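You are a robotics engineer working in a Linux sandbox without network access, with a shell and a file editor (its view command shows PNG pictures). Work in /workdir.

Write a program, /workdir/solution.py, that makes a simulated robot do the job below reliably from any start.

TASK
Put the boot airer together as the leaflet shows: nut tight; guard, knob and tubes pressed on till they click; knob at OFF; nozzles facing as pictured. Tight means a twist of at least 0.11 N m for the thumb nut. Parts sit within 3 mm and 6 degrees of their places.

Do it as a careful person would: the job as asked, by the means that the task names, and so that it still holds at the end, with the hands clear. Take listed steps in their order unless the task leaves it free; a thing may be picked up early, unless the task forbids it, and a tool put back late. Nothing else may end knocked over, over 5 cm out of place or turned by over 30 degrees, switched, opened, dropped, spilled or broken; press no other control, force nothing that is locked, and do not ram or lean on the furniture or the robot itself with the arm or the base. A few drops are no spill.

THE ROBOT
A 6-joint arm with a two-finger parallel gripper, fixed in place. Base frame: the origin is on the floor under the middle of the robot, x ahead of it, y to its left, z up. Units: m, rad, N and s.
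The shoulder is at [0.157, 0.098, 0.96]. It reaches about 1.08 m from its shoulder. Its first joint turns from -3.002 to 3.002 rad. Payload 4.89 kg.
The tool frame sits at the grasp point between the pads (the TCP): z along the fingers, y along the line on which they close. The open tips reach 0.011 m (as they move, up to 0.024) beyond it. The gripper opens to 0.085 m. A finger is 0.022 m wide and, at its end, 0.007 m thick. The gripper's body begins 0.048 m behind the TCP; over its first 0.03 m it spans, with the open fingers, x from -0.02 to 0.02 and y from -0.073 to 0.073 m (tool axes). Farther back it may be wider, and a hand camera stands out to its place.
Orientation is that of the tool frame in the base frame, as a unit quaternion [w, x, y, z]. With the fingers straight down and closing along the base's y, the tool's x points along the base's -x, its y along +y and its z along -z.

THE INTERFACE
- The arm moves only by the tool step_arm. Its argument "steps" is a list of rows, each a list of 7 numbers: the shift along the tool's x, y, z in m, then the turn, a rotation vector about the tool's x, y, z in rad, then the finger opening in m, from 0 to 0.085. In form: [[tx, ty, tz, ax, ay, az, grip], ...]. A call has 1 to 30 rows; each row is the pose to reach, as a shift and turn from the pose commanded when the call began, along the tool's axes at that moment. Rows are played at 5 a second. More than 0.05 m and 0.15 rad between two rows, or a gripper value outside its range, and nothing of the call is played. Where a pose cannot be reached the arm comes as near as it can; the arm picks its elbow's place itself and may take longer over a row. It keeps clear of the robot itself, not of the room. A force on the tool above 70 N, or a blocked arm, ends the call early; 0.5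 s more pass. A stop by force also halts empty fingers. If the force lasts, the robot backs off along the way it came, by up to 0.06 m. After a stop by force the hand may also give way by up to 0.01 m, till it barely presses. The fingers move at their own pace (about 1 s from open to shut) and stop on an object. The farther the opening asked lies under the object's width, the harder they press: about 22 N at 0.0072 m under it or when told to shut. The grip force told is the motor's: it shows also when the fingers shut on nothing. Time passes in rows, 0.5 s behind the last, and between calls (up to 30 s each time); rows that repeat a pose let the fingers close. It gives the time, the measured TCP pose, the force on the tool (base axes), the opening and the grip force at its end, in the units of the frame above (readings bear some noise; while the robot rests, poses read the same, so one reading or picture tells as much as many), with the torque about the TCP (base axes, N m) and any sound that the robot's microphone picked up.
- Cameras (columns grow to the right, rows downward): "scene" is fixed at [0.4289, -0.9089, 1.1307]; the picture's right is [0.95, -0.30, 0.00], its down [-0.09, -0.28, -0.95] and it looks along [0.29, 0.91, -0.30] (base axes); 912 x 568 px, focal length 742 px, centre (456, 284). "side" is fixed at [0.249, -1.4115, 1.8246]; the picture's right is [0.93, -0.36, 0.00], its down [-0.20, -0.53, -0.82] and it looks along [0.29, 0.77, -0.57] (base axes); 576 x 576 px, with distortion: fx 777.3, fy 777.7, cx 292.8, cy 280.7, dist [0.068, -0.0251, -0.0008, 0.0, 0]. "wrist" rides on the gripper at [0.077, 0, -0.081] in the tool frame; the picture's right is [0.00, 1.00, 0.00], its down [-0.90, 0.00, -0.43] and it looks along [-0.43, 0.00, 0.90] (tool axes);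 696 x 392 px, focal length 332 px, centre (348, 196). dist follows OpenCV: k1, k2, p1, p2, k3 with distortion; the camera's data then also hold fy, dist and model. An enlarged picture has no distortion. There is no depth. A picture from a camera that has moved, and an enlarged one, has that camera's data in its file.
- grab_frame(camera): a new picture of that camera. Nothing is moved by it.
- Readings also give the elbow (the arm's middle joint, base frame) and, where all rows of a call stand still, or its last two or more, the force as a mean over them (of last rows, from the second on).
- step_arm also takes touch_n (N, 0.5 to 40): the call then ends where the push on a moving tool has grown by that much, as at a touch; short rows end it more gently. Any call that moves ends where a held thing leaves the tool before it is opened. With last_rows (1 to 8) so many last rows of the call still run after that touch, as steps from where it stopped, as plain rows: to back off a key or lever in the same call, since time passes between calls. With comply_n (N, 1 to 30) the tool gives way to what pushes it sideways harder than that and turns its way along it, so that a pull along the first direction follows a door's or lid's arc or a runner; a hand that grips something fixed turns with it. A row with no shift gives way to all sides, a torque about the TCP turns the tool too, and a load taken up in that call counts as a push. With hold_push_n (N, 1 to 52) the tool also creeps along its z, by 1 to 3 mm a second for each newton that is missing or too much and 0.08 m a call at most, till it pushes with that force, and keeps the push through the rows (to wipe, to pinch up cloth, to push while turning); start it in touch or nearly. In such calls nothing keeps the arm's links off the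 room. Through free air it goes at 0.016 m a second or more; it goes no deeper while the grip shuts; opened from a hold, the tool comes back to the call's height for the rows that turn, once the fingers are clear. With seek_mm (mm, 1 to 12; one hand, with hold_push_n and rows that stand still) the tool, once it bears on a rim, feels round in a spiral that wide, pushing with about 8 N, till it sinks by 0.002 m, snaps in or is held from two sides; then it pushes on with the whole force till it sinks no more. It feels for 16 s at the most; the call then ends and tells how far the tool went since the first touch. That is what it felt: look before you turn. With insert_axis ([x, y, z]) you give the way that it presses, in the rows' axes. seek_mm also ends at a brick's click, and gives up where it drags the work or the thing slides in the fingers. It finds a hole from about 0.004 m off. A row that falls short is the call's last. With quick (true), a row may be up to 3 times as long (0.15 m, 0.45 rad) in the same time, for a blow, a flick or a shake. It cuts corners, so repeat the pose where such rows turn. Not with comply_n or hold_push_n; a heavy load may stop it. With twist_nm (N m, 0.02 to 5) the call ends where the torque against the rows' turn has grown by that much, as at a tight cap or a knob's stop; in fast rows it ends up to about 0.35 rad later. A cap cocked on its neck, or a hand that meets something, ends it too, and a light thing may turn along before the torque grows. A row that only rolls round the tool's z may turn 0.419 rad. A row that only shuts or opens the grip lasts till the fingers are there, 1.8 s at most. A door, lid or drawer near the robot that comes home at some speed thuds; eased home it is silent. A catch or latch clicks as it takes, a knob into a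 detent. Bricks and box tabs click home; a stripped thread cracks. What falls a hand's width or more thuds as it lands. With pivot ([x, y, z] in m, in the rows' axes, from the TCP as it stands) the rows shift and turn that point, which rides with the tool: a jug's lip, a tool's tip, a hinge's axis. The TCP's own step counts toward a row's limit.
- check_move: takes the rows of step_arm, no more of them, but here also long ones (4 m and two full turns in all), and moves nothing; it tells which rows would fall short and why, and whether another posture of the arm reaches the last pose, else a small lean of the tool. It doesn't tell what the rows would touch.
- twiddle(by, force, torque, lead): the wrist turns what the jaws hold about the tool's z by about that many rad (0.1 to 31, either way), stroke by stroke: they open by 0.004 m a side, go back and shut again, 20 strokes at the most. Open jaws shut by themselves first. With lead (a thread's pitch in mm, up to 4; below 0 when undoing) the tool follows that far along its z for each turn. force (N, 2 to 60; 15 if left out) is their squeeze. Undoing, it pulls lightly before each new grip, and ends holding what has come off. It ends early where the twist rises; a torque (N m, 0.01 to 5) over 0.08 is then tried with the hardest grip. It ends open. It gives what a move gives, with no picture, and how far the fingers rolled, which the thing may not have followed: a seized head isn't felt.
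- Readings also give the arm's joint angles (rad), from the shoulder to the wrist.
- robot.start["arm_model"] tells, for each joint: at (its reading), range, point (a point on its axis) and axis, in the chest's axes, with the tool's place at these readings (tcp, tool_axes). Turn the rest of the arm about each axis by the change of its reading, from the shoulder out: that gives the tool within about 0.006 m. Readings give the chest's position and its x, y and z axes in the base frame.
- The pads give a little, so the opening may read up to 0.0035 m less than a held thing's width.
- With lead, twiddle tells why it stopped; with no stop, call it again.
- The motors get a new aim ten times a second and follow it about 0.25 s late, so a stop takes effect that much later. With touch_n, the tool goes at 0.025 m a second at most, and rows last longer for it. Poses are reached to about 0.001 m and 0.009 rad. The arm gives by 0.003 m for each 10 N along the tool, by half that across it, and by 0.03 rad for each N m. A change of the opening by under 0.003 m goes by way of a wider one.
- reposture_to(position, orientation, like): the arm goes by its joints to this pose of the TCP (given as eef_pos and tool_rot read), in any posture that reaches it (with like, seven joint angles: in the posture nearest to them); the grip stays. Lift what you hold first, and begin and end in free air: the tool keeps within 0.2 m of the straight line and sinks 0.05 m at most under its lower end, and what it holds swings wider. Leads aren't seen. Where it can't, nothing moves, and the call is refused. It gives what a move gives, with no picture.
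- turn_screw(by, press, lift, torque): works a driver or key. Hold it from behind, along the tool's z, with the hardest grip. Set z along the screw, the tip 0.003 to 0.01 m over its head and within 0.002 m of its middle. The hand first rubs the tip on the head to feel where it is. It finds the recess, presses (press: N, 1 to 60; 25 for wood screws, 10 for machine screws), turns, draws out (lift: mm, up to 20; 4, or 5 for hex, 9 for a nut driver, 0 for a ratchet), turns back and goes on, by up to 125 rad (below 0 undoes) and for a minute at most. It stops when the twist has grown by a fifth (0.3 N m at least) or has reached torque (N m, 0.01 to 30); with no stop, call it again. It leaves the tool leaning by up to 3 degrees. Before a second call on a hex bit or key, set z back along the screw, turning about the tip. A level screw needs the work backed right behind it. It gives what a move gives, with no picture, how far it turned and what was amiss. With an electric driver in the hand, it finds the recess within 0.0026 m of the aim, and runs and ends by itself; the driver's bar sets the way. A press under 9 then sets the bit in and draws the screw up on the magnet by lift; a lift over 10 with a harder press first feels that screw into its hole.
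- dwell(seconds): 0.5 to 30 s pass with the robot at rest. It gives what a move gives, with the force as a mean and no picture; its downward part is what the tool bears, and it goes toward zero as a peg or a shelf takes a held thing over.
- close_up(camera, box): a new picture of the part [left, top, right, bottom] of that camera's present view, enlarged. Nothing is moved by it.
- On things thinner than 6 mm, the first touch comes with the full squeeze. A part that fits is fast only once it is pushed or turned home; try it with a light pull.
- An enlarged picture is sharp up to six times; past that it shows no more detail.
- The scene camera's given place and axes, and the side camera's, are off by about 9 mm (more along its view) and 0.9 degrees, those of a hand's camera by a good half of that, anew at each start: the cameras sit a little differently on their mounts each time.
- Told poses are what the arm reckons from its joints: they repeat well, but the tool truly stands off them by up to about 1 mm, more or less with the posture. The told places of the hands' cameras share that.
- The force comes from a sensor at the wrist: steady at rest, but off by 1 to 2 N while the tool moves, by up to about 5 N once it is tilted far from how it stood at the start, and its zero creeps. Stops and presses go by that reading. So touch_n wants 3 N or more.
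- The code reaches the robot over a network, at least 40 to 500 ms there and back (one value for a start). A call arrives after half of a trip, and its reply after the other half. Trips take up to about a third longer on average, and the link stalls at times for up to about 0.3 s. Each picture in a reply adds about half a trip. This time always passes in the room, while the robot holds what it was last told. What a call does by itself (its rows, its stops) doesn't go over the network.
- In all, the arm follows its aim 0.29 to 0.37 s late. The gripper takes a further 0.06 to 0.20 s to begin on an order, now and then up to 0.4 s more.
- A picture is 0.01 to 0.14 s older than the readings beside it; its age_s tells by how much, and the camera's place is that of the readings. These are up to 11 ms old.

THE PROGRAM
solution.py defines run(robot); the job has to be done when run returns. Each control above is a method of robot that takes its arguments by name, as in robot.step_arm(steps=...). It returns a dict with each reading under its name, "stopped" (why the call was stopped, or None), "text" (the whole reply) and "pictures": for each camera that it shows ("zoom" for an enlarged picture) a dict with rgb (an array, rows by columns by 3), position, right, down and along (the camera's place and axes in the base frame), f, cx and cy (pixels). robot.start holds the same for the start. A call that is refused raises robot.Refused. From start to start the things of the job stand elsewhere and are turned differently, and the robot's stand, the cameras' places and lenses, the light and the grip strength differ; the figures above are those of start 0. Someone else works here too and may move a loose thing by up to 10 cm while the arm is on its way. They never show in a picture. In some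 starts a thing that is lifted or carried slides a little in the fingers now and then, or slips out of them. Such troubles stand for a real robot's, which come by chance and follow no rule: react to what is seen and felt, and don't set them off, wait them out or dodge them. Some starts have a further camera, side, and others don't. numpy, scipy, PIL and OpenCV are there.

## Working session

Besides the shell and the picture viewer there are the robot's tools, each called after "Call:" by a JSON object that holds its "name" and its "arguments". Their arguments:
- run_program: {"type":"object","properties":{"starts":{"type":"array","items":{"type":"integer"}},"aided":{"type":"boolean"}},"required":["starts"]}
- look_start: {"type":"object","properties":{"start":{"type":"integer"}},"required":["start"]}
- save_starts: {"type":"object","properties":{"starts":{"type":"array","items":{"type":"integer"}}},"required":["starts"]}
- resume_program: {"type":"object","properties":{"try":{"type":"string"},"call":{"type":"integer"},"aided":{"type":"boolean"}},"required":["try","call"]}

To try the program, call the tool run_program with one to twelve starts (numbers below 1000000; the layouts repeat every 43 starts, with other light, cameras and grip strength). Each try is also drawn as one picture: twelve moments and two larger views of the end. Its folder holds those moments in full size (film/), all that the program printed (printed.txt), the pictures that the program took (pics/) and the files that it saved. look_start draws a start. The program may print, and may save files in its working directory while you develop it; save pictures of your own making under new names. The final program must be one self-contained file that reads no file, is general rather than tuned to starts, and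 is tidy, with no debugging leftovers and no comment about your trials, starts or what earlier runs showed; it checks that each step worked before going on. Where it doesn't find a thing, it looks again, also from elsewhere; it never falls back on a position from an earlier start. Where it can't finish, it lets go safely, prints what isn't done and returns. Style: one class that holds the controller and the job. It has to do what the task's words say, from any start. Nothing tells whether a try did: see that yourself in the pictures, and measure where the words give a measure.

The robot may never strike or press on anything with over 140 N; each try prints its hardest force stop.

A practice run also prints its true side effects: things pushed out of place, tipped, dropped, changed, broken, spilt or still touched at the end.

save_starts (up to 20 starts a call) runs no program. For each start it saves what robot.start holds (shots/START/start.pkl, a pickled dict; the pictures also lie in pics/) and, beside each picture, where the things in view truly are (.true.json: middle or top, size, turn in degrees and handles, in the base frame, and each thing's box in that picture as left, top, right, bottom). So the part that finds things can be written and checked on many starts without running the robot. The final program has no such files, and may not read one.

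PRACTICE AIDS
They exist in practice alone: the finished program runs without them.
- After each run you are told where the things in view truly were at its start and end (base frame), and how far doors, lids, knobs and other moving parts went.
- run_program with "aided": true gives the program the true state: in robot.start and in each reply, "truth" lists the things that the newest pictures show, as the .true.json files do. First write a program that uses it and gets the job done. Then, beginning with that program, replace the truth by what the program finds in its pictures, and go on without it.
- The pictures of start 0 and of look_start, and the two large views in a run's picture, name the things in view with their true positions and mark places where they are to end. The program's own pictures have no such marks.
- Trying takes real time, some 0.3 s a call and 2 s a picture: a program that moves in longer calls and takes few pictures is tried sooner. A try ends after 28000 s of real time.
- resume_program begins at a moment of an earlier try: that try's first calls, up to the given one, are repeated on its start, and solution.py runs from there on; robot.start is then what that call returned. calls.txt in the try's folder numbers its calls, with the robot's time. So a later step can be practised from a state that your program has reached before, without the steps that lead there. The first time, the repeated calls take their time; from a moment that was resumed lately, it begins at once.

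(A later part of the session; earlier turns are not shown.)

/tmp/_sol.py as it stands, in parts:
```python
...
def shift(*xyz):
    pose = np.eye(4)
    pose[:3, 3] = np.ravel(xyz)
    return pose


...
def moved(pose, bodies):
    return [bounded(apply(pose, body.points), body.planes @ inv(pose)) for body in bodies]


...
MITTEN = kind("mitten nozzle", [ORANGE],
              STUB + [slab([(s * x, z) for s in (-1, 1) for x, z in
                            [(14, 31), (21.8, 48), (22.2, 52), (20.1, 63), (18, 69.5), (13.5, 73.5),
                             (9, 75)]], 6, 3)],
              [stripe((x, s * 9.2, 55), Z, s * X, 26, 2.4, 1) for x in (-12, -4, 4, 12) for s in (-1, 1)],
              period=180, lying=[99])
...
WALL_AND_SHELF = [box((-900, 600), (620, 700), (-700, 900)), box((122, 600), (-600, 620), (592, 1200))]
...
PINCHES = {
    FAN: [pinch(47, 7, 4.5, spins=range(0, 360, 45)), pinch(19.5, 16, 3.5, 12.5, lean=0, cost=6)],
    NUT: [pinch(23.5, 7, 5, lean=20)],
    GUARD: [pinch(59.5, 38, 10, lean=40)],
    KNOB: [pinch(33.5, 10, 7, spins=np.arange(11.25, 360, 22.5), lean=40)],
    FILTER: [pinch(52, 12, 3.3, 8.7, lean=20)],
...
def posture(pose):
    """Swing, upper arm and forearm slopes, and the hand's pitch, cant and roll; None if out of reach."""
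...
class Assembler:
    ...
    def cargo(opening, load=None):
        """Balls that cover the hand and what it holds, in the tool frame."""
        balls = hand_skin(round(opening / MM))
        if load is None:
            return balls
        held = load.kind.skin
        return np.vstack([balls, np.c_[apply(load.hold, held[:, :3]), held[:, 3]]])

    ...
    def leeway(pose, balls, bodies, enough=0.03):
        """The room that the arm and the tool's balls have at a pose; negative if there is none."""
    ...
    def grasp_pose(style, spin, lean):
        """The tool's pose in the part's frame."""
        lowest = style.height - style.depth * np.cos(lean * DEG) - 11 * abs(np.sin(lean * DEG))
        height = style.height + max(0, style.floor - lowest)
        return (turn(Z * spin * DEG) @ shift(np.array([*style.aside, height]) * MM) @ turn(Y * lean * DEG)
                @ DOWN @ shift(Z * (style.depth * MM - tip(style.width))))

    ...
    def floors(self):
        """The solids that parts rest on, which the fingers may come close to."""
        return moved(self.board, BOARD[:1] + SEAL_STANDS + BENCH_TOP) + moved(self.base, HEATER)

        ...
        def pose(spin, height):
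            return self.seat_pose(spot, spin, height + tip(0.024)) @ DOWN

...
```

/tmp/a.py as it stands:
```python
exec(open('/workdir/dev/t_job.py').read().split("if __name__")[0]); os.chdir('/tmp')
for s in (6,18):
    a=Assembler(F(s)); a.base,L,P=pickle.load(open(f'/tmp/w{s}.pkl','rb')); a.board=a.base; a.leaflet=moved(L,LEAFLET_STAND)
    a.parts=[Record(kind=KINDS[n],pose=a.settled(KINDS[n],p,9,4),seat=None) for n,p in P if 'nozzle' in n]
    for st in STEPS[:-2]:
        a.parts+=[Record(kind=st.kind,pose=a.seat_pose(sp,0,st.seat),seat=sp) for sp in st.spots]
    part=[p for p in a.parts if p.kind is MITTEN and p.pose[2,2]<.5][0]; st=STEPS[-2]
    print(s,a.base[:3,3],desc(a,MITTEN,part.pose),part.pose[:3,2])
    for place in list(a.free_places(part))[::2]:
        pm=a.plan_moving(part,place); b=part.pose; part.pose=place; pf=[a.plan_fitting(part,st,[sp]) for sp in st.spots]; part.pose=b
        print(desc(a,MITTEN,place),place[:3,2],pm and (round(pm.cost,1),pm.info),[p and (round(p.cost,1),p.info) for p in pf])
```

```bash
cd /workdir; export OMP_NUM_THREADS=1; python3 - <<'E'
s=open('/tmp/a.py').read().split("    for place in")[0]
s+='''    style=PINCHES[MITTEN][1]
    for spin in style.spins:
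      for lean in (-110,-100,-90,-80,-60,60,80,90,100,110):
        t=part.pose@a.grasp_pose(style,spin,lean)
        if t[2,2]<-.55:
            b=a.cargo(.064); f=lambda B:[round(a.leeway(t@shift(-Z*k),b,B)*1000,1) for k in (0,.045)]
            print(spin,lean,t[:3,2],posture(t),f(a.floors()),f(moved(part.pose,MITTEN.bodies)),f(a.leaflet),f(moved(a.board,WALL_AND_SHELF)))
'''
exec(s)
E
```

```text
6 [0.7244 0.1834 0.7493] [ 177.9 -371.3    5.1] tilt 99.3 yaw 95.4 [ 0.9827  0.0902 -0.1618]
90 60 [-0.63   -0.0682 -0.7736] None [-1000.0, -1000.0] [-1000.0, -1000.0] [-1000.0, -1000.0] [-1000.0, -1000.0]
90 80 [-0.3283 -0.042  -0.9436] None [-1000.0, -1000.0] [-1000.0, -1000.0] [-1000.0, -1000.0] [-1000.0, -1000.0]
90 90 [-0.1601 -0.0267 -0.9867] [-0.3457  1.341   1.665   0.1425 -0.0795 -2.7091] [np.float64(6.1), -1000.0] [np.float64(5.9), -1000.0] [30.0, -1000.0] [30.0, -1000.0]
90 100 [ 0.013  -0.0107 -0.9999] [-0.3676  1.1531  1.8951 -0.016  -0.0053 -2.6804] [np.float64(7.7), 30.0] [np.float64(5.8), 30.0] [30.0, 30.0] [30.0, 30.0]
90 110 [ 0.1857  0.0057 -0.9826] [-0.3918  1.0594  2.0488 -0.1707  0.0763 -2.6617] [np.float64(5.8), 30.0] [np.float64(5.8), np.float64(29.0)] [30.0, 30.0] [30.0, 30.0]
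270 -110 [ 0.1857  0.0057 -0.9826] [-0.3918  1.0594  2.0488 -0.1707  0.0763  0.4799] [np.float64(5.8), 30.0] [np.float64(5.8), np.float64(29.0)] [30.0, 30.0] [30.0, 30.0]
270 -100 [ 0.013  -0.0107 -0.9999] [-0.3676  1.1531  1.8951 -0.016  -0.0053  0.4612] [np.float64(7.7), 30.0] [np.float64(5.8), 30.0] [30.0, 30.0] [30.0, 30.0]
270 -90 [-0.1601 -0.0267 -0.9867] [-0.3457  1.341   1.665   0.1425 -0.0795  0.4325] [np.float64(6.1), -1000.0] [np.float64(5.8), -1000.0] [30.0, -1000.0] [30.0, -1000.0]
270 -80 [-0.3283 -0.042  -0.9436] None [-1000.0, -1000.0] [-1000.0, -1000.0] [-1000.0, -1000.0] [-1000.0, -1000.0]
270 -60 [-0.63   -0.0682 -0.7736] None [-1000.0, -1000.0] [-1000.0, -1000.0] [-1000.0, -1000.0] [-1000.0, -1000.0]
18 [0.7243 0.1362 0.7501] [-171.1  542.8    6.9] tilt 98.3 yaw -139.8 [-0.637   0.757  -0.1454]
90 60 [ 0.4151 -0.4617 -0.7839] [ 0.9811  1.2709  1.8572  0.1926 -0.6458 -1.9217] [np.float64(3.4), 30.0] [np.float64(5.8), np.float64(23.7)] [30.0, 30.0] [np.float64(-47.8), np.float64(-47.8)]
90 80 [ 0.2205 -0.2261 -0.9488] [ 0.8932  1.1258  1.9388  0.0399 -0.3189 -1.7713] [np.float64(6.1), 30.0] [np.float64(5.8), np.float64(28.5)] [30.0, 30.0] [np.float64(-43.9), np.float64(-47.6)]
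90 90 [ 0.1116 -0.0961 -0.9891] [ 0.8424  1.0774  1.9725 -0.0026 -0.1478 -1.7118] [np.float64(7.8), 30.0] [np.float64(5.9), 30.0] [30.0, 30.0] [np.float64(-39.2), np.float64(-43.6)]
90 100 [-0.0007  0.0368 -0.9993] [ 0.7889  1.0443  2.006  -0.0256  0.0264 -1.6568] [np.float64(9.0), 30.0] [np.float64(5.8), 30.0] [30.0, 30.0] [np.float64(-23.7), np.float64(-22.0)]
90 110 [-0.113   0.1686 -0.9792] [ 0.7348  1.0265  2.0403 -0.0298  0.2022 -1.6033] [np.float64(7.2), 30.0] [np.float64(5.8), np.float64(29.0)] [30.0, 30.0] [np.float64(-5.9), np.float64(1.8)]
270 -110 [-0.113   0.1686 -0.9792] [ 0.7348  1.0265  2.0403 -0.0298  0.2022  1.5383] [np.float64(7.2), 30.0] [np.float64(5.8), np.float64(29.0)] [30.0, 30.0] [np.float64(20.6), np.float64(28.2)]
270 -100 [-0.0007  0.0368 -0.9993] [ 0.7889  1.0443  2.006  -0.0256  0.0264  1.4848] [np.float64(9.0), 30.0] [np.float64(5.8), 30.0] [30.0, 30.0] [np.float64(7.3), np.float64(9.0)]
270 -90 [ 0.1116 -0.0961 -0.9891] [ 0.8424  1.0774  1.9725 -0.0026 -0.1478  1.4298] [np.float64(7.8), 30.0] [np.float64(5.8), 30.0] [30.0, 30.0] [np.float64(-9.5), np.float64(-13.8)]
270 -80 [ 0.2205 -0.2261 -0.9488] [ 0.8932  1.1258  1.9388  0.0399 -0.3189  1.3703] [np.float64(6.1), 30.0] [np.float64(5.8), np.float64(28.5)] [30.0, 30.0] [np.float64(-26.1), np.float64(-36.3)]
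270 -60 [ 0.4151 -0.4617 -0.7839] [ 0.9811  1.2709  1.8572  0.1926 -0.6458  1.2199] [np.float64(3.4), 30.0] [np.float64(5.8), np.float64(23.7)] [30.0, 30.0] [np.float64(-47.9), np.float64(-47.9)]
```

Call:
{"name": "run_program", "arguments": {"starts": [0,1,2,5,6,7,8,9,10,13,14,18]}}

```text
start 0: the program ran to its end; ended at 931 s after 476 calls; force stops 0; side effects: none; picture: runs/013_start0/film.png
truly, at the start (base frame, m): heater base middle [0.826, 0.023, 0.793], turned -89.0 degrees; fan wheel middle [0.564, 0.15, 0.759], turned -130.0 degrees; air filter middle [0.627, -0.006, 0.758], turned 90.0 degrees; seal ring middle [0.609, 0.329, 0.761], turned -89.0 degrees; boot nozzle middle [0.568, 0.529, 0.757], turned -64.0 degrees; drip collar middle [0.721, 0.497, 0.753], turned -86.0 degrees; seal ring middle [0.619, -0.29, 0.761], turned -89.0 degrees; boot nozzle middle [0.688, -0.306, 0.779], turned 81.0 degrees; drip collar middle [0.595, -0.377, 0.758], turned 68.0 degrees; seal ring middle [0.61, 0.254, 0.761], turned -89.0 degrees; mitten nozzle middle [0.889, 0.42, 0.789], turned -51.0 degrees; seal ring middle [0.618, -0.215, 0.761], turned -89.0 degrees; mitten nozzle middle [0.909, -0.18, 0.789], turned -42.0 degrees; thumb nut middle [0.556, 0.031, 0.751], turned 95.0 degrees; fan guard middle [0.669, 0.111, 0.775], turned 35.0 degrees; timer knob middle [0.652, -0.088, 0.759], turned 149.0 degrees
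truly, at the end (base frame, m): heater base middle [0.826, 0.023, 0.793], turned -89.0 degrees; fan wheel middle [0.785, 0.062, 0.819], turned -134.0 degrees; air filter middle [0.785, 0.062, 0.855], turned 91.0 degrees; seal ring middle [0.875, 0.086, 0.807], turned -89.0 degrees; boot nozzle middle [0.861, 0.086, 0.946], turned -89.0 degrees; drip collar middle [0.877, -0.038, 0.818], turned -176.0 degrees; seal ring middle [0.803, 0.151, 0.807], turned -89.0 degrees; boot nozzle middle [0.863, -0.038, 0.946], turned -89.0 degrees; drip collar middle [0.875, 0.086, 0.818], turned 74.0 degrees; seal ring middle [0.876, -0.038, 0.807], turned -89.0 degrees; mitten nozzle middle [0.808, -0.105, 0.911], turned -89.0 degrees; seal ring middle [0.808, -0.105, 0.807], turned -89.0 degrees; mitten nozzle middle [0.804, 0.15, 0.911], turned 91.0 degrees; thumb nut middle [0.785, 0.062, 0.834], turned 138.0 degrees; fan guard middle [0.785, 0.062, 0.829], turned 37.0 degrees; timer knob middle [0.781, -0.03, 0.813], turned -89.0 degrees
Trying again: the thumb nut slipped from the fingers.
Trying again: the boot nozzle slipped from the fingers.
The boot airer is assembled.

start 1: the program ran to its end; ended at 1648 s after 882 calls; force stops 0; side effects: none; picture: runs/013_start1/film.png
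truly, at the start (base frame, m): heater base middle [0.624, 0.045, 0.793], turned -89.0 degrees; fan wheel middle [0.42, 0.214, 0.759], turned 102.0 degrees; air filter middle [0.43, -0.067, 0.758], turned -84.0 degrees; seal ring middle [0.407, 0.351, 0.761], turned -89.0 degrees; boot nozzle middle [0.572, 0.489, 0.779], turned 73.0 degrees; drip collar middle [0.62, 0.321, 0.758], turned 125.0 degrees; seal ring middle [0.417, -0.269, 0.761], turned -89.0 degrees; boot nozzle middle [0.396, -0.14, 0.779], turned 86.0 degrees; drip collar middle [0.497, -0.17, 0.758], turned 121.0 degrees; seal ring middle [0.408, 0.276, 0.761], turned -89.0 degrees; mitten nozzle middle [0.589, 0.238, 0.789], turned -174.0 degrees; seal ring middle [0.416, -0.194, 0.761], turned -89.0 degrees; mitten nozzle middle [0.552, -0.343, 0.789], turned -44.0 degrees; thumb nut middle [0.609, 0.418, 0.755], turned -68.0 degrees; fan guard middle [0.378, 0.028, 0.775], turned 67.0 degrees; timer knob middle [0.355, -0.066, 0.755], turned -144.0 degrees
truly, at the end (base frame, m): heater base middle [0.623, 0.045, 0.793], turned -89.0 degrees; fan wheel middle [0.583, 0.084, 0.819], turned 135.0 degrees; air filter middle [0.584, 0.084, 0.855], turned -112.0 degrees; seal ring middle [0.491, -0.39, 0.759], turned -150.0 degrees; boot nozzle middle [0.572, 0.489, 0.779], turned 73.0 degrees; drip collar middle [0.621, 0.321, 0.758], turned 125.0 degrees; seal ring middle [0.604, -0.083, 0.807], turned -150.0 degrees; boot nozzle middle [0.419, -0.14, 0.765], turned 88.0 degrees; drip collar middle [0.497, -0.171, 0.758], turned 121.0 degrees; seal ring middle [0.491, -0.388, 0.753], turned -107.0 degrees; mitten nozzle middle [0.589, 0.238, 0.789], turned -174.0 degrees; seal ring middle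 [0.602, 0.173, 0.807], turned -149.0 degrees; mitten nozzle middle [0.552, -0.343, 0.789], turned -44.0 degrees; thumb nut middle [0.583, 0.084, 0.834], turned -46.0 degrees; fan guard middle [0.583, 0.084, 0.829], turned 68.0 degrees; timer knob middle [0.578, -0.008, 0.813], turned -89.0 degrees
Trying again: the seal ring is not on its seat.
Trying again: the fingers met something at the seal ring.
Trying again: the fingers met something at the seal ring.
Trying again: the seal ring is not on its seat.
Trying again: the fingers met something at the seal ring.
Trying again: the fingers met something at the seal ring.
Trying again: the fingers met something at the seal ring.
Trying again: the seal ring would not go on.
Trying again: the seal ring would not go on.
Trying again: the fingers met something at the seal ring.
Trying again: the fingers met something at the seal ring.
Trying again: the seal ring is not on its seat.
Trying again: the fingers met something at the seal ring.
Trying again: the fingers met something at the seal ring.
Trying again: the seal ring was missed.
Stopped: the seal ring could not be fitted.
Not fitted: 2 seal ring, 2 short tube, 2 long tube, 2 drip collar, 2 mitten nozzle, 2 boot nozzle.

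start 2: the program ran to its end; ended at 1582 s after 603 calls; force stops 0; side effects: bd seal3 is still touched; picture: runs/013_start2/film.png
truly, at the start (base frame, m): heater base middle [0.625, -0.015, 0.793], turned -90.0 degrees; fan wheel middle [0.591, 0.202, 0.759], turned 43.0 degrees; air filter middle [0.367, 0.034, 0.758], turned 23.0 degrees; seal ring middle [0.413, 0.295, 0.761], turned -90.0 degrees; boot nozzle middle [0.391, 0.419, 0.779], turned -175.0 degrees; drip collar middle [0.509, 0.465, 0.748], turned 164.0 degrees; seal ring middle [0.413, -0.325, 0.761], turned -90.0 degrees; boot nozzle middle [0.452, -0.085, 0.779], turned -86.0 degrees; drip collar middle [0.506, -0.436, 0.758], turned -45.0 degrees; seal ring middle [0.413, 0.22, 0.761], turned -90.0 degrees; mitten nozzle middle [0.799, 0.279, 0.755], turned 67.0 degrees; seal ring middle [0.413, -0.25, 0.761], turned -90.0 degrees; mitten nozzle middle [0.414, -0.176, 0.789], turned 109.0 degrees; thumb nut middle [0.583, 0.275, 0.755], turned 33.0 degrees; fan guard middle [0.457, 0.122, 0.775], turned -172.0 degrees; timer knob middle [0.375, -0.03, 0.759], turned 93.0 degrees
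truly, at the end (base frame, m): heater base middle [0.625, -0.015, 0.793], turned -90.0 degrees; fan wheel middle [0.585, 0.025, 0.819], turned 90.0 degrees; air filter middle [0.585, 0.026, 0.855], turned 22.0 degrees; seal ring middle [0.605, 0.114, 0.807], turned 2.0 degrees; boot nozzle middle [0.391, 0.419, 0.779], turned -175.0 degrees; drip collar middle [0.509, 0.465, 0.748], turned 164.0 degrees; seal ring middle [0.413, -0.324, 0.761], turned -89.0 degrees; boot nozzle middle [0.452, -0.085, 0.779], turned -86.0 degrees; drip collar middle [0.506, -0.436, 0.758], turned -45.0 degrees; seal ring middle [0.604, -0.143, 0.807], turned 3.0 degrees; mitten nozzle middle [0.799, 0.279, 0.755], turned 67.0 degrees; seal ring middle [0.499, 0.049, 1.111], turned 165.0 degrees; mitten nozzle middle [0.414, -0.176, 0.789], turned 109.0 degrees; thumb nut middle [0.585, 0.025, 0.834], turned 41.0 degrees; fan guard middle [0.585, 0.025, 0.829], turned -172.0 degrees; timer knob middle [0.579, -0.067, 0.813], turned -90.0 degrees
Trying again: the seal ring is not on its seat.
Trying again: the fingers met something at the seal ring.
Trying again: the fingers met something at the seal ring.
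Trying again: the seal ring is not on its seat.
Trying again: the fingers met something at the seal ring.
Trying again: no way was found to take the seal ring.
Trying again: the fingers met something at the seal ring.
Trying again: no way was found to take the seal ring.
Trying again: no way was found to take the seal ring.
Trying again: the seal ring is not on its seat.
Trying again: no way was found to take the seal ring.
Trying again: no way was found to take the seal ring.
Trying again: no way was found to take the seal ring.
Trying again: the fingers met something at the seal ring.
Trying again: a seal ring was not found.
Trying again: the seal ring is not on its seat.
Stopped: the seal ring could not be fitted.
Not fitted: 2 seal ring, 2 short tube, 2 long tube, 2 drip collar, 2 mitten nozzle, 2 boot nozzle.

start 5: the program ran to its end; ended at 1335 s after 643 calls; force stops 0; side effects: none; picture: runs/013_start5/film.png
truly, at the start (base frame, m): heater base middle [0.625, -0.015, 0.793], turned -90.0 degrees; fan wheel middle [0.628, 0.309, 0.759], turned 84.0 degrees; air filter middle [0.417, -0.08, 0.758], turned 163.0 degrees; seal ring middle [0.413, 0.295, 0.761], turned -90.0 degrees; boot nozzle middle [0.55, 0.191, 0.779], turned 111.0 degrees; drip collar middle [0.378, 0.406, 0.758], turned -12.0 degrees; seal ring middle [0.413, -0.325, 0.761], turned -90.0 degrees; boot nozzle middle [0.72, -0.239, 0.779], turned -8.0 degrees; drip collar middle [0.546, -0.438, 0.758], turned -13.0 degrees; seal ring middle [0.413, 0.22, 0.761], turned -90.0 degrees; mitten nozzle middle [0.719, 0.215, 0.789], turned -91.0 degrees; seal ring middle [0.413, -0.25, 0.761], turned -90.0 degrees; mitten nozzle middle [0.496, -0.254, 0.789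], turned -113.0 degrees; thumb nut middle [0.49, 0.246, 0.755], turned 163.0 degrees; fan guard middle [0.48, 0.044, 0.775], turned -172.0 degrees; timer knob middle [0.375, -0.192, 0.759], turned 9.0 degrees
truly, at the end (base frame, m): heater base middle [0.625, -0.015, 0.793], turned -90.0 degrees; fan wheel middle [0.585, 0.025, 0.819], turned 90.0 degrees; air filter middle [0.585, 0.025, 0.855], turned 164.0 degrees; seal ring middle [0.605, 0.113, 0.807], turned -97.0 degrees; boot nozzle middle [0.55, 0.191, 0.779], turned 111.0 degrees; drip collar middle [0.378, 0.406, 0.758], turned -12.0 degrees; seal ring middle [0.607, -0.184, 0.769], turned 173.0 degrees; boot nozzle middle [0.72, -0.239, 0.779], turned -8.0 degrees; drip collar middle [0.546, -0.438, 0.758], turned -13.0 degrees; seal ring middle [0.432, -0.186, 0.77], turned -177.0 degrees; mitten nozzle middle [0.719, 0.215, 0.789], turned -91.0 degrees; seal ring middle [0.605, -0.143, 0.807], turned -91.0 degrees; mitten nozzle middle [0.496, -0.254, 0.789], turned -113.0 degrees; thumb nut middle [0.585, 0.025, 0.834], turned 163.0 degrees; fan guard middle [0.585, 0.025, 0.829], turned -172.0 degrees; timer knob middle [0.579, -0.067, 0.813], turned -90.0 degrees
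Trying again: the seal ring is not on its seat.
Trying again: the seal ring would not go on.
Trying again: the fingers met something at the seal ring.
Trying again: a seal ring was not found.
Trying again: a seal ring was not found.
Trying again: a seal ring was not found.
Trying again: a seal ring was not found.
Trying again: a seal ring was not found.
Trying again: a seal ring was not found.
Trying again: a seal ring was not found.
Trying again: a seal ring was not found.
Trying again: a seal ring was not found.
Trying again: a seal ring was not found.
Trying again: a seal ring was not found.
Trying again: a seal ring was not found.
Stopped: the seal ring could not be fitted.
Not fitted: 2 seal ring, 2 short tube, 2 long tube, 2 drip collar, 2 mitten nozzle, 2 boot nozzle.

start 6: the program ran to its end; ended at 905 s after 420 calls; force stops 0; side effects: none; picture: runs/013_start6/film.png
truly, at the start (base frame, m): heater base middle [0.725, 0.185, 0.793], turned -90.0 degrees; fan wheel middle [0.59, 0.253, 0.759], turned 164.0 degrees; air filter middle [0.505, 0.122, 0.758], turned 23.0 degrees; seal ring middle [0.513, 0.495, 0.761], turned -90.0 degrees; boot nozzle middle [0.612, 0.654, 0.769], turned 40.0 degrees; drip collar middle [0.526, 0.605, 0.758], turned 2.0 degrees; seal ring middle [0.513, -0.125, 0.761], turned -90.0 degrees; boot nozzle middle [0.537, 0.044, 0.779], turned -76.0 degrees; drip collar middle [0.759, -0.207, 0.758], turned 75.0 degrees; seal ring middle [0.513, 0.42, 0.761], turned -90.0 degrees; mitten nozzle middle [0.656, 0.555, 0.789], turned 119.0 degrees; seal ring middle [0.513, -0.05, 0.761], turned -90.0 degrees; mitten nozzle middle [0.903, -0.186, 0.755], turned -85.0 degrees; thumb nut middle [0.697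, 0.444, 0.755], turned -179.0 degrees; fan guard middle [0.478, 0.23, 0.775], turned -4.0 degrees; timer knob middle [0.83, -0.066, 0.759], turned -16.0 degrees
truly, at the end (base frame, m): heater base middle [0.725, 0.185, 0.793], turned -90.0 degrees; fan wheel middle [0.684, 0.225, 0.819], turned -180.0 degrees; air filter middle [0.685, 0.225, 0.855], turned 54.0 degrees; seal ring middle [0.704, 0.058, 0.807], turned -90.0 degrees; boot nozzle middle [0.761, 0.123, 0.946], turned -90.0 degrees; drip collar middle [0.775, 0.248, 0.818], turned -2.0 degrees; seal ring middle [0.774, 0.247, 0.807], turned -91.0 degrees; boot nozzle middle [0.761, 0.247, 0.946], turned -90.0 degrees; drip collar middle [0.775, 0.123, 0.818], turned 75.0 degrees; seal ring middle [0.705, 0.314, 0.807], turned -90.0 degrees; mitten nozzle middle [0.705, 0.058, 0.911], turned -91.0 degrees; seal ring middle [0.775, 0.123, 0.807], turned -30.0 degrees; mitten nozzle middle [0.704, 0.313, 0.911], turned -90.0 degrees; thumb nut middle [0.685, 0.225, 0.834], turned -113.0 degrees; fan guard middle [0.685, 0.225, 0.829], turned -4.0 degrees; timer knob middle [0.679, 0.133, 0.813], turned -89.0 degrees
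Trying again: the thumb nut was missed.
The boot airer is assembled.

start 7: the program ran to its end; ended at 838 s after 407 calls; force stops 0; side effects: none; picture: runs/013_start7/film.png
truly, at the start (base frame, m): heater base middle [0.727, 0.19, 0.793], turned -90.0 degrees; fan wheel middle [0.594, 0.434, 0.759], turned 0.0 degrees; air filter middle [0.524, 0.026, 0.758], turned -99.0 degrees; seal ring middle [0.514, 0.499, 0.761], turned -90.0 degrees; boot nozzle middle [0.686, 0.413, 0.779], turned 174.0 degrees; drip collar middle [0.693, 0.622, 0.758], turned -167.0 degrees; seal ring middle [0.516, -0.121, 0.761], turned -90.0 degrees; boot nozzle middle [0.832, -0.18, 0.779], turned -28.0 degrees; drip collar middle [0.51, -0.279, 0.754], turned -4.0 degrees; seal ring middle [0.514, 0.424, 0.761], turned -90.0 degrees; mitten nozzle middle [0.577, 0.657, 0.779], turned 110.0 degrees; seal ring middle [0.516, -0.046, 0.761], turned -90.0 degrees; mitten nozzle middle [0.696, -0.066, 0.789], turned 109.0 degrees; thumb nut middle [0.466, 0.46, 0.755], turned -66.0 degrees; fan guard middle [0.566, 0.153, 0.775], turned -118.0 degrees; timer knob middle [0.672, -0.187, 0.759], turned -36.0 degrees
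truly, at the end (base frame, m): heater base middle [0.727, 0.19, 0.793], turned -90.0 degrees; fan wheel middle [0.687, 0.23, 0.819], turned 1.0 degrees; air filter middle [0.688, 0.231, 0.855], turned -99.0 degrees; seal ring middle [0.708, 0.062, 0.807], turned -81.0 degrees; boot nozzle middle [0.764, 0.129, 0.946], turned -90.0 degrees; drip collar middle [0.777, 0.253, 0.818], turned -160.0 degrees; seal ring middle [0.706, 0.318, 0.807], turned -90.0 degrees; boot nozzle middle [0.763, 0.253, 0.946], turned -90.0 degrees; drip collar middle [0.777, 0.128, 0.818], turned -94.0 degrees; seal ring middle [0.776, 0.253, 0.807], turned -90.0 degrees; mitten nozzle middle [0.707, 0.318, 0.911], turned 90.0 degrees; seal ring middle [0.777, 0.129, 0.807], turned -90.0 degrees; mitten nozzle middle [0.708, 0.062, 0.911], turned 90.0 degrees; thumb nut middle [0.687, 0.23, 0.834], turned -66.0 degrees; fan guard middle [0.687, 0.23, 0.829], turned -117.0 degrees; timer knob middle [0.681, 0.138, 0.813], turned -89.0 degrees
The boot airer is assembled.

start 8: the program ran to its end; ended at 998 s after 519 calls; force stops 0; side effects: none; picture: runs/013_start8/film.png
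truly, at the start (base frame, m): heater base middle [0.826, 0.195, 0.793], turned -91.0 degrees; fan wheel middle [0.681, 0.332, 0.759], turned -91.0 degrees; air filter middle [0.688, 0.201, 0.758], turned -66.0 degrees; seal ring middle [0.618, 0.508, 0.761], turned -91.0 degrees; boot nozzle middle [0.877, 0.589, 0.779], turned -105.0 degrees; drip collar middle [0.646, 0.684, 0.748], turned 47.0 degrees; seal ring middle [0.61, -0.112, 0.761], turned -91.0 degrees; boot nozzle middle [0.675, -0.002, 0.779], turned 170.0 degrees; drip collar middle [0.692, -0.194, 0.758], turned -177.0 degrees; seal ring middle [0.617, 0.433, 0.761], turned -91.0 degrees; mitten nozzle middle [0.811, 0.446, 0.789], turned -36.0 degrees; seal ring middle [0.611, -0.037, 0.761], turned -91.0 degrees; mitten nozzle middle [0.793, -0.226, 0.789], turned -19.0 degrees; thumb nut middle [0.605, 0.373, 0.755], turned 83.0 degrees; fan guard middle [0.57, 0.274, 0.775], turned -60.0 degrees; timer knob middle [0.912, -0.051, 0.759], turned 109.0 degrees
truly, at the end (base frame, m): heater base middle [0.826, 0.195, 0.793], turned -91.0 degrees; fan wheel middle [0.786, 0.236, 0.819], turned 180.0 degrees; air filter middle [0.787, 0.235, 0.855], turned -65.0 degrees; seal ring middle [0.848, 0.407, 0.769], turned -151.0 degrees; boot nozzle middle [0.877, 0.589, 0.779], turned -105.0 degrees; drip collar middle [0.646, 0.684, 0.748], turned 47.0 degrees; seal ring middle [0.805, 0.068, 0.807], turned -92.0 degrees; boot nozzle middle [0.675, -0.002, 0.779], turned 170.0 degrees; drip collar middle [0.692, -0.194, 0.758], turned -177.0 degrees; seal ring middle [0.875, 0.133, 0.807], turned -88.0 degrees; mitten nozzle middle [0.811, 0.446, 0.789], turned -36.0 degrees; seal ring middle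 [0.808, 0.323, 0.807], turned -91.0 degrees; mitten nozzle middle [0.793, -0.226, 0.789], turned -19.0 degrees; thumb nut middle [0.787, 0.236, 0.834], turned 80.0 degrees; fan guard middle [0.787, 0.236, 0.829], turned -60.0 degrees; timer knob middle [0.779, 0.144, 0.813], turned -90.0 degrees
Trying again: the fan wheel was missed.
Trying again: a move ended early (stopped in row 11: the held thing left the tool; the commanded pose is now the measured one).
Trying again: a seal ring was not found.
Trying again: a seal ring was not found.
Trying again: a seal ring was not found.
Trying again: a seal ring was not found.
Trying again: a seal ring was not found.
Trying again: a seal ring was not found.
Trying again: a seal ring was not found.
Trying again: a seal ring was not found.
Trying again: a seal ring was not found.
Trying again: a seal ring was not found.
Trying again: a seal ring was not found.
Trying again: a seal ring was not found.
Trying again: a seal ring was not found.
Trying again: a seal ring was not found.
Stopped: the seal ring could not be fitted.
Not fitted: 1 seal ring, 2 short tube, 2 long tube, 2 drip collar, 2 mitten nozzle, 2 boot nozzle.

start 9: the program ran to its end; ended at 810 s after 392 calls; force stops 0; side effects: none; picture: runs/013_start9/film.png
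truly, at the start (base frame, m): heater base middle [0.625, 0.035, 0.793], turned -90.0 degrees; fan wheel middle [0.486, 0.444, 0.759], turned -180.0 degrees; air filter middle [0.416, -0.004, 0.758], turned -180.0 degrees; seal ring middle [0.413, 0.345, 0.761], turned -90.0 degrees; boot nozzle middle [0.577, 0.292, 0.779], turned 75.0 degrees; drip collar middle [0.753, 0.308, 0.754], turned 21.0 degrees; seal ring middle [0.413, -0.275, 0.761], turned -90.0 degrees; boot nozzle middle [0.487, -0.114, 0.779], turned 35.0 degrees; drip collar middle [0.542, -0.386, 0.758], turned -58.0 degrees; seal ring middle [0.413, 0.27, 0.761], turned -90.0 degrees; mitten nozzle middle [0.366, 0.069, 0.789], turned 173.0 degrees; seal ring middle [0.413, -0.2, 0.761], turned -90.0 degrees; mitten nozzle middle [0.651, -0.365, 0.789], turned -34.0 degrees; thumb nut middle [0.351, 0.177, 0.745], turned 23.0 degrees; fan guard middle [0.448, 0.09, 0.775], turned -90.0 degrees; timer knob middle [0.596, -0.237, 0.759], turned -79.0 degrees
truly, at the end (base frame, m): heater base middle [0.625, 0.035, 0.793], turned -90.0 degrees; fan wheel middle [0.585, 0.075, 0.819], turned 180.0 degrees; air filter middle [0.586, 0.076, 0.855], turned 180.0 degrees; seal ring middle [0.605, 0.163, 0.807], turned -91.0 degrees; boot nozzle middle [0.661, -0.027, 0.946], turned -90.0 degrees; drip collar middle [0.675, -0.027, 0.818], turned 18.0 degrees; seal ring middle [0.675, -0.026, 0.807], turned -90.0 degrees; boot nozzle middle [0.661, 0.097, 0.946], turned -90.0 degrees; drip collar middle [0.675, 0.097, 0.818], turned -58.0 degrees; seal ring middle [0.604, -0.093, 0.807], turned -150.0 degrees; mitten nozzle middle [0.605, 0.164, 0.911], turned -90.0 degrees; seal ring middle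 [0.674, 0.097, 0.807], turned -90.0 degrees; mitten nozzle middle [0.605, -0.093, 0.911], turned 90.0 degrees; thumb nut middle [0.585, 0.075, 0.834], turned 29.0 degrees; fan guard middle [0.585, 0.075, 0.829], turned -90.0 degrees; timer knob middle [0.579, -0.017, 0.813], turned -90.0 degrees
The boot airer is assembled.

start 10: the program ran to its end; ended at 958 s after 461 calls; force stops 0; side effects: none; picture: runs/013_start10/film.png
truly, at the start (base frame, m): heater base middle [0.625, 0.085, 0.793], turned -90.0 degrees; fan wheel middle [0.582, 0.495, 0.759], turned 173.0 degrees; air filter middle [0.475, 0.118, 0.758], turned 18.0 degrees; seal ring middle [0.413, 0.395, 0.761], turned -90.0 degrees; boot nozzle middle [0.387, 0.481, 0.779], turned 75.0 degrees; drip collar middle [0.414, 0.562, 0.753], turned 121.0 degrees; seal ring middle [0.413, -0.225, 0.761], turned -90.0 degrees; boot nozzle middle [0.622, -0.328, 0.779], turned 42.0 degrees; drip collar middle [0.538, -0.343, 0.758], turned -3.0 degrees; seal ring middle [0.413, 0.32, 0.761], turned -90.0 degrees; mitten nozzle middle [0.418, 0.213, 0.789], turned -95.0 degrees; seal ring middle [0.413, -0.15, 0.761], turned -90.0 degrees; mitten nozzle middle [0.493, -0.162, 0.789], turned -149.0 degrees; thumb nut middle [0.649, 0.453, 0.755], turned 71.0 degrees; fan guard middle [0.379, 0.127, 0.775], turned 50.0 degrees; timer knob middle [0.383, -0.033, 0.759], turned -63.0 degrees
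truly, at the end (base frame, m): heater base middle [0.625, 0.085, 0.793], turned -90.0 degrees; fan wheel middle [0.585, 0.126, 0.819], turned -180.0 degrees; air filter middle [0.586, 0.125, 0.855], turned 3.0 degrees; seal ring middle [0.604, -0.043, 0.807], turned -60.0 degrees; boot nozzle middle [0.661, 0.148, 0.946], turned -90.0 degrees; drip collar middle [0.675, 0.023, 0.818], turned 137.0 degrees; seal ring middle [0.674, 0.147, 0.807], turned -90.0 degrees; boot nozzle middle [0.661, 0.023, 0.946], turned -89.0 degrees; drip collar middle [0.675, 0.147, 0.818], turned 18.0 degrees; seal ring middle [0.604, 0.214, 0.807], turned -91.0 degrees; mitten nozzle middle [0.605, -0.042, 0.911], turned -90.0 degrees; seal ring middle [0.674, 0.024, 0.807], turned -90.0 degrees; mitten nozzle middle [0.605, 0.213, 0.911], turned -90.0 degrees; thumb nut middle [0.585, 0.125, 0.834], turned 67.0 degrees; fan guard middle [0.585, 0.125, 0.829], turned 49.0 degrees; timer knob middle [0.579, 0.033, 0.813], turned -90.0 degrees
Trying again: the fingers met something at the drip collar.
The boot airer is assembled.

start 13: the program ran to its end; ended at 746 s after 371 calls; force stops 0; side effects: none; picture: runs/013_start13/film.png
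truly, at the start (base frame, m): heater base middle [0.775, 0.035, 0.793], turned -90.0 degrees; fan wheel middle [0.566, 0.079, 0.759], turned 173.0 degrees; air filter middle [0.621, -0.056, 0.758], turned 51.0 degrees; seal ring middle [0.563, 0.345, 0.761], turned -90.0 degrees; boot nozzle middle [0.741, 0.34, 0.779], turned -5.0 degrees; drip collar middle [0.587, 0.492, 0.756], turned -120.0 degrees; seal ring middle [0.563, -0.275, 0.761], turned -90.0 degrees; boot nozzle middle [0.646, -0.223, 0.779], turned 126.0 degrees; drip collar middle [0.563, -0.446, 0.748], turned 113.0 degrees; seal ring middle [0.563, 0.27, 0.761], turned -90.0 degrees; mitten nozzle middle [0.831, 0.364, 0.789], turned 39.0 degrees; seal ring middle [0.563, -0.2, 0.761], turned -90.0 degrees; mitten nozzle middle [0.752, -0.35, 0.789], turned 155.0 degrees; thumb nut middle [0.502, 0.396, 0.75], turned 126.0 degrees; fan guard middle [0.524, -0.105, 0.775], turned 164.0 degrees; timer knob middle [0.616, 0.21, 0.759], turned 48.0 degrees
truly, at the end (base frame, m): heater base middle [0.775, 0.035, 0.793], turned -90.0 degrees; fan wheel middle [0.735, 0.075, 0.819], turned 180.0 degrees; air filter middle [0.736, 0.076, 0.855], turned 51.0 degrees; seal ring middle [0.826, 0.098, 0.807], turned -90.0 degrees; boot nozzle middle [0.811, 0.097, 0.946], turned -90.0 degrees; drip collar middle [0.825, -0.027, 0.818], turned -29.0 degrees; seal ring middle [0.756, -0.093, 0.807], turned -91.0 degrees; boot nozzle middle [0.811, -0.027, 0.946], turned -90.0 degrees; drip collar middle [0.825, 0.097, 0.818], turned 41.0 degrees; seal ring middle [0.755, 0.164, 0.807], turned -90.0 degrees; mitten nozzle middle [0.755, -0.093, 0.911], turned 90.0 degrees; seal ring middle [0.825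, -0.026, 0.807], turned -90.0 degrees; mitten nozzle middle [0.755, 0.163, 0.911], turned -90.0 degrees; thumb nut middle [0.735, 0.075, 0.834], turned 137.0 degrees; fan guard middle [0.735, 0.075, 0.829], turned 164.0 degrees; timer knob middle [0.729, -0.017, 0.813], turned -90.0 degrees
The boot airer is assembled.

start 14: the program ran to its end; ended at 1731 s after 859 calls; force stops 0; side effects: none; picture: runs/013_start14/film.png
truly, at the start (base frame, m): heater base middle [0.675, 0.085, 0.793], turned -90.0 degrees; fan wheel middle [0.528, 0.22, 0.759], turned -90.0 degrees; air filter middle [0.525, 0.03, 0.758], turned 100.0 degrees; seal ring middle [0.463, 0.395, 0.761], turned -90.0 degrees; boot nozzle middle [0.722, 0.416, 0.779], turned 4.0 degrees; drip collar middle [0.578, 0.519, 0.758], turned 81.0 degrees; seal ring middle [0.463, -0.225, 0.761], turned -90.0 degrees; boot nozzle middle [0.7, -0.148, 0.779], turned 81.0 degrees; drip collar middle [0.528, -0.372, 0.756], turned -104.0 degrees; seal ring middle [0.463, 0.32, 0.761], turned -90.0 degrees; mitten nozzle middle [0.495, 0.472, 0.789], turned 168.0 degrees; seal ring middle [0.463, -0.15, 0.761], turned -90.0 degrees; mitten nozzle middle [0.462, 0.042, 0.789], turned -87.0 degrees; thumb nut middle [0.532, -0.07, 0.755], turned 66.0 degrees; fan guard middle [0.458, 0.117, 0.775], turned 171.0 degrees; timer knob middle [0.548, -0.253, 0.759], turned -34.0 degrees
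truly, at the end (base frame, m): heater base middle [0.671, 0.085, 0.793], turned -91.0 degrees; fan wheel middle [0.633, 0.126, 0.819], turned -91.0 degrees; air filter middle [0.633, 0.125, 0.855], turned 100.0 degrees; seal ring middle [0.663, -0.061, 0.819], turned -71.0 degrees; boot nozzle middle [0.722, 0.416, 0.779], turned 4.0 degrees; drip collar middle [0.578, 0.519, 0.758], turned 81.0 degrees; seal ring middle [0.652, -0.029, 0.824], turned -143.0 degrees; boot nozzle middle [0.7, -0.148, 0.779], turned 81.0 degrees; drip collar middle [0.528, -0.373, 0.756], turned -105.0 degrees; seal ring middle [0.528, 0.144, 0.753], turned -41.0 degrees; mitten nozzle middle [0.495, 0.472, 0.789], turned 168.0 degrees; seal ring middle [0.646, -0.011, 0.807], turned -40.0 degrees; mitten nozzle middle [0.462, 0.042, 0.789], turned -87.0 degrees; thumb nut middle [0.632, 0.126, 0.834], turned 65.0 degrees; fan guard middle [0.632, 0.126, 0.829], turned -146.0 degrees; timer knob middle [0.624, 0.034, 0.813], turned -91.0 degrees
Trying again: the seal ring is not on its seat.
Trying again: the seal ring is not on its seat.
Trying again: a move ended early (stopped in row 11: the held thing left the tool; the commanded pose is now the measured one).
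Trying again: the seal ring would not go on.
Trying again: the fingers met something at the seal ring.
Trying again: the seal ring was missed.
Trying again: the seal ring would not go on.
Trying again: the fingers met something at the seal ring.
Trying again: the seal ring is not on its seat.
Trying again: the fingers met something at the seal ring.
Trying again: the fingers met something at the seal ring.
Stopped: the seal ring could not be fitted.
Not fitted: 4 seal ring, 2 short tube, 2 long tube, 2 drip collar, 2 mitten nozzle, 2 boot nozzle.

start 18: the program ran to its end; ended at 1018 s after 463 calls; force stops 0; side effects: none; picture: runs/013_start18/film.png
truly, at the start (base frame, m): heater base middle [0.725, 0.135, 0.793], turned -90.0 degrees; fan wheel middle [0.503, 0.272, 0.759], turned -148.0 degrees; air filter middle [0.511, 0.088, 0.758], turned 47.0 degrees; seal ring middle [0.513, 0.445, 0.761], turned -90.0 degrees; boot nozzle middle [0.63, 0.475, 0.779], turned 12.0 degrees; drip collar middle [0.522, 0.522, 0.758], turned 119.0 degrees; seal ring middle [0.513, -0.175, 0.761], turned -90.0 degrees; boot nozzle middle [0.622, -0.375, 0.757], turned -97.0 degrees; drip collar middle [0.473, -0.011, 0.758], turned 8.0 degrees; seal ring middle [0.513, 0.37, 0.761], turned -90.0 degrees; mitten nozzle middle [0.554, 0.678, 0.755], turned 40.0 degrees; seal ring middle [0.513, -0.1, 0.761], turned -90.0 degrees; mitten nozzle middle [0.57, -0.239, 0.789], turned -38.0 degrees; thumb nut middle [0.731, 0.329, 0.755], turned -62.0 degrees; fan guard middle [0.548, 0.19, 0.775], turned -90.0 degrees; timer knob middle [0.557, -0.043, 0.759], turned -43.0 degrees
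truly, at the end (base frame, m): heater base middle [0.725, 0.135, 0.793], turned -90.0 degrees; fan wheel middle [0.684, 0.175, 0.819], turned -135.0 degrees; air filter middle [0.686, 0.176, 0.855], turned 47.0 degrees; seal ring middle [0.775, 0.074, 0.807], turned -89.0 degrees; boot nozzle middle [0.761, 0.197, 0.946], turned -90.0 degrees; drip collar middle [0.775, 0.073, 0.818], turned 119.0 degrees; seal ring middle [0.705, 0.264, 0.807], turned -90.0 degrees; boot nozzle middle [0.76, 0.073, 0.946], turned -90.0 degrees; drip collar middle [0.775, 0.197, 0.818], turned 10.0 degrees; seal ring middle [0.775, 0.198, 0.807], turned -89.0 degrees; mitten nozzle middle [0.705, 0.263, 0.911], turned -90.0 degrees; seal ring middle [0.705, 0.007, 0.807], turned -90.0 degrees; mitten nozzle middle [0.705, 0.008, 0.911], turned -90.0 degrees; thumb nut middle [0.685, 0.175, 0.834], turned -132.0 degrees; fan guard middle [0.685, 0.175, 0.829], turned -90.0 degrees; timer knob middle [0.679, 0.083, 0.813], turned -90.0 degrees
Trying again: a mitten nozzle was not found.
Trying again: a mitten nozzle was not found.
The boot airer is assembled.
```

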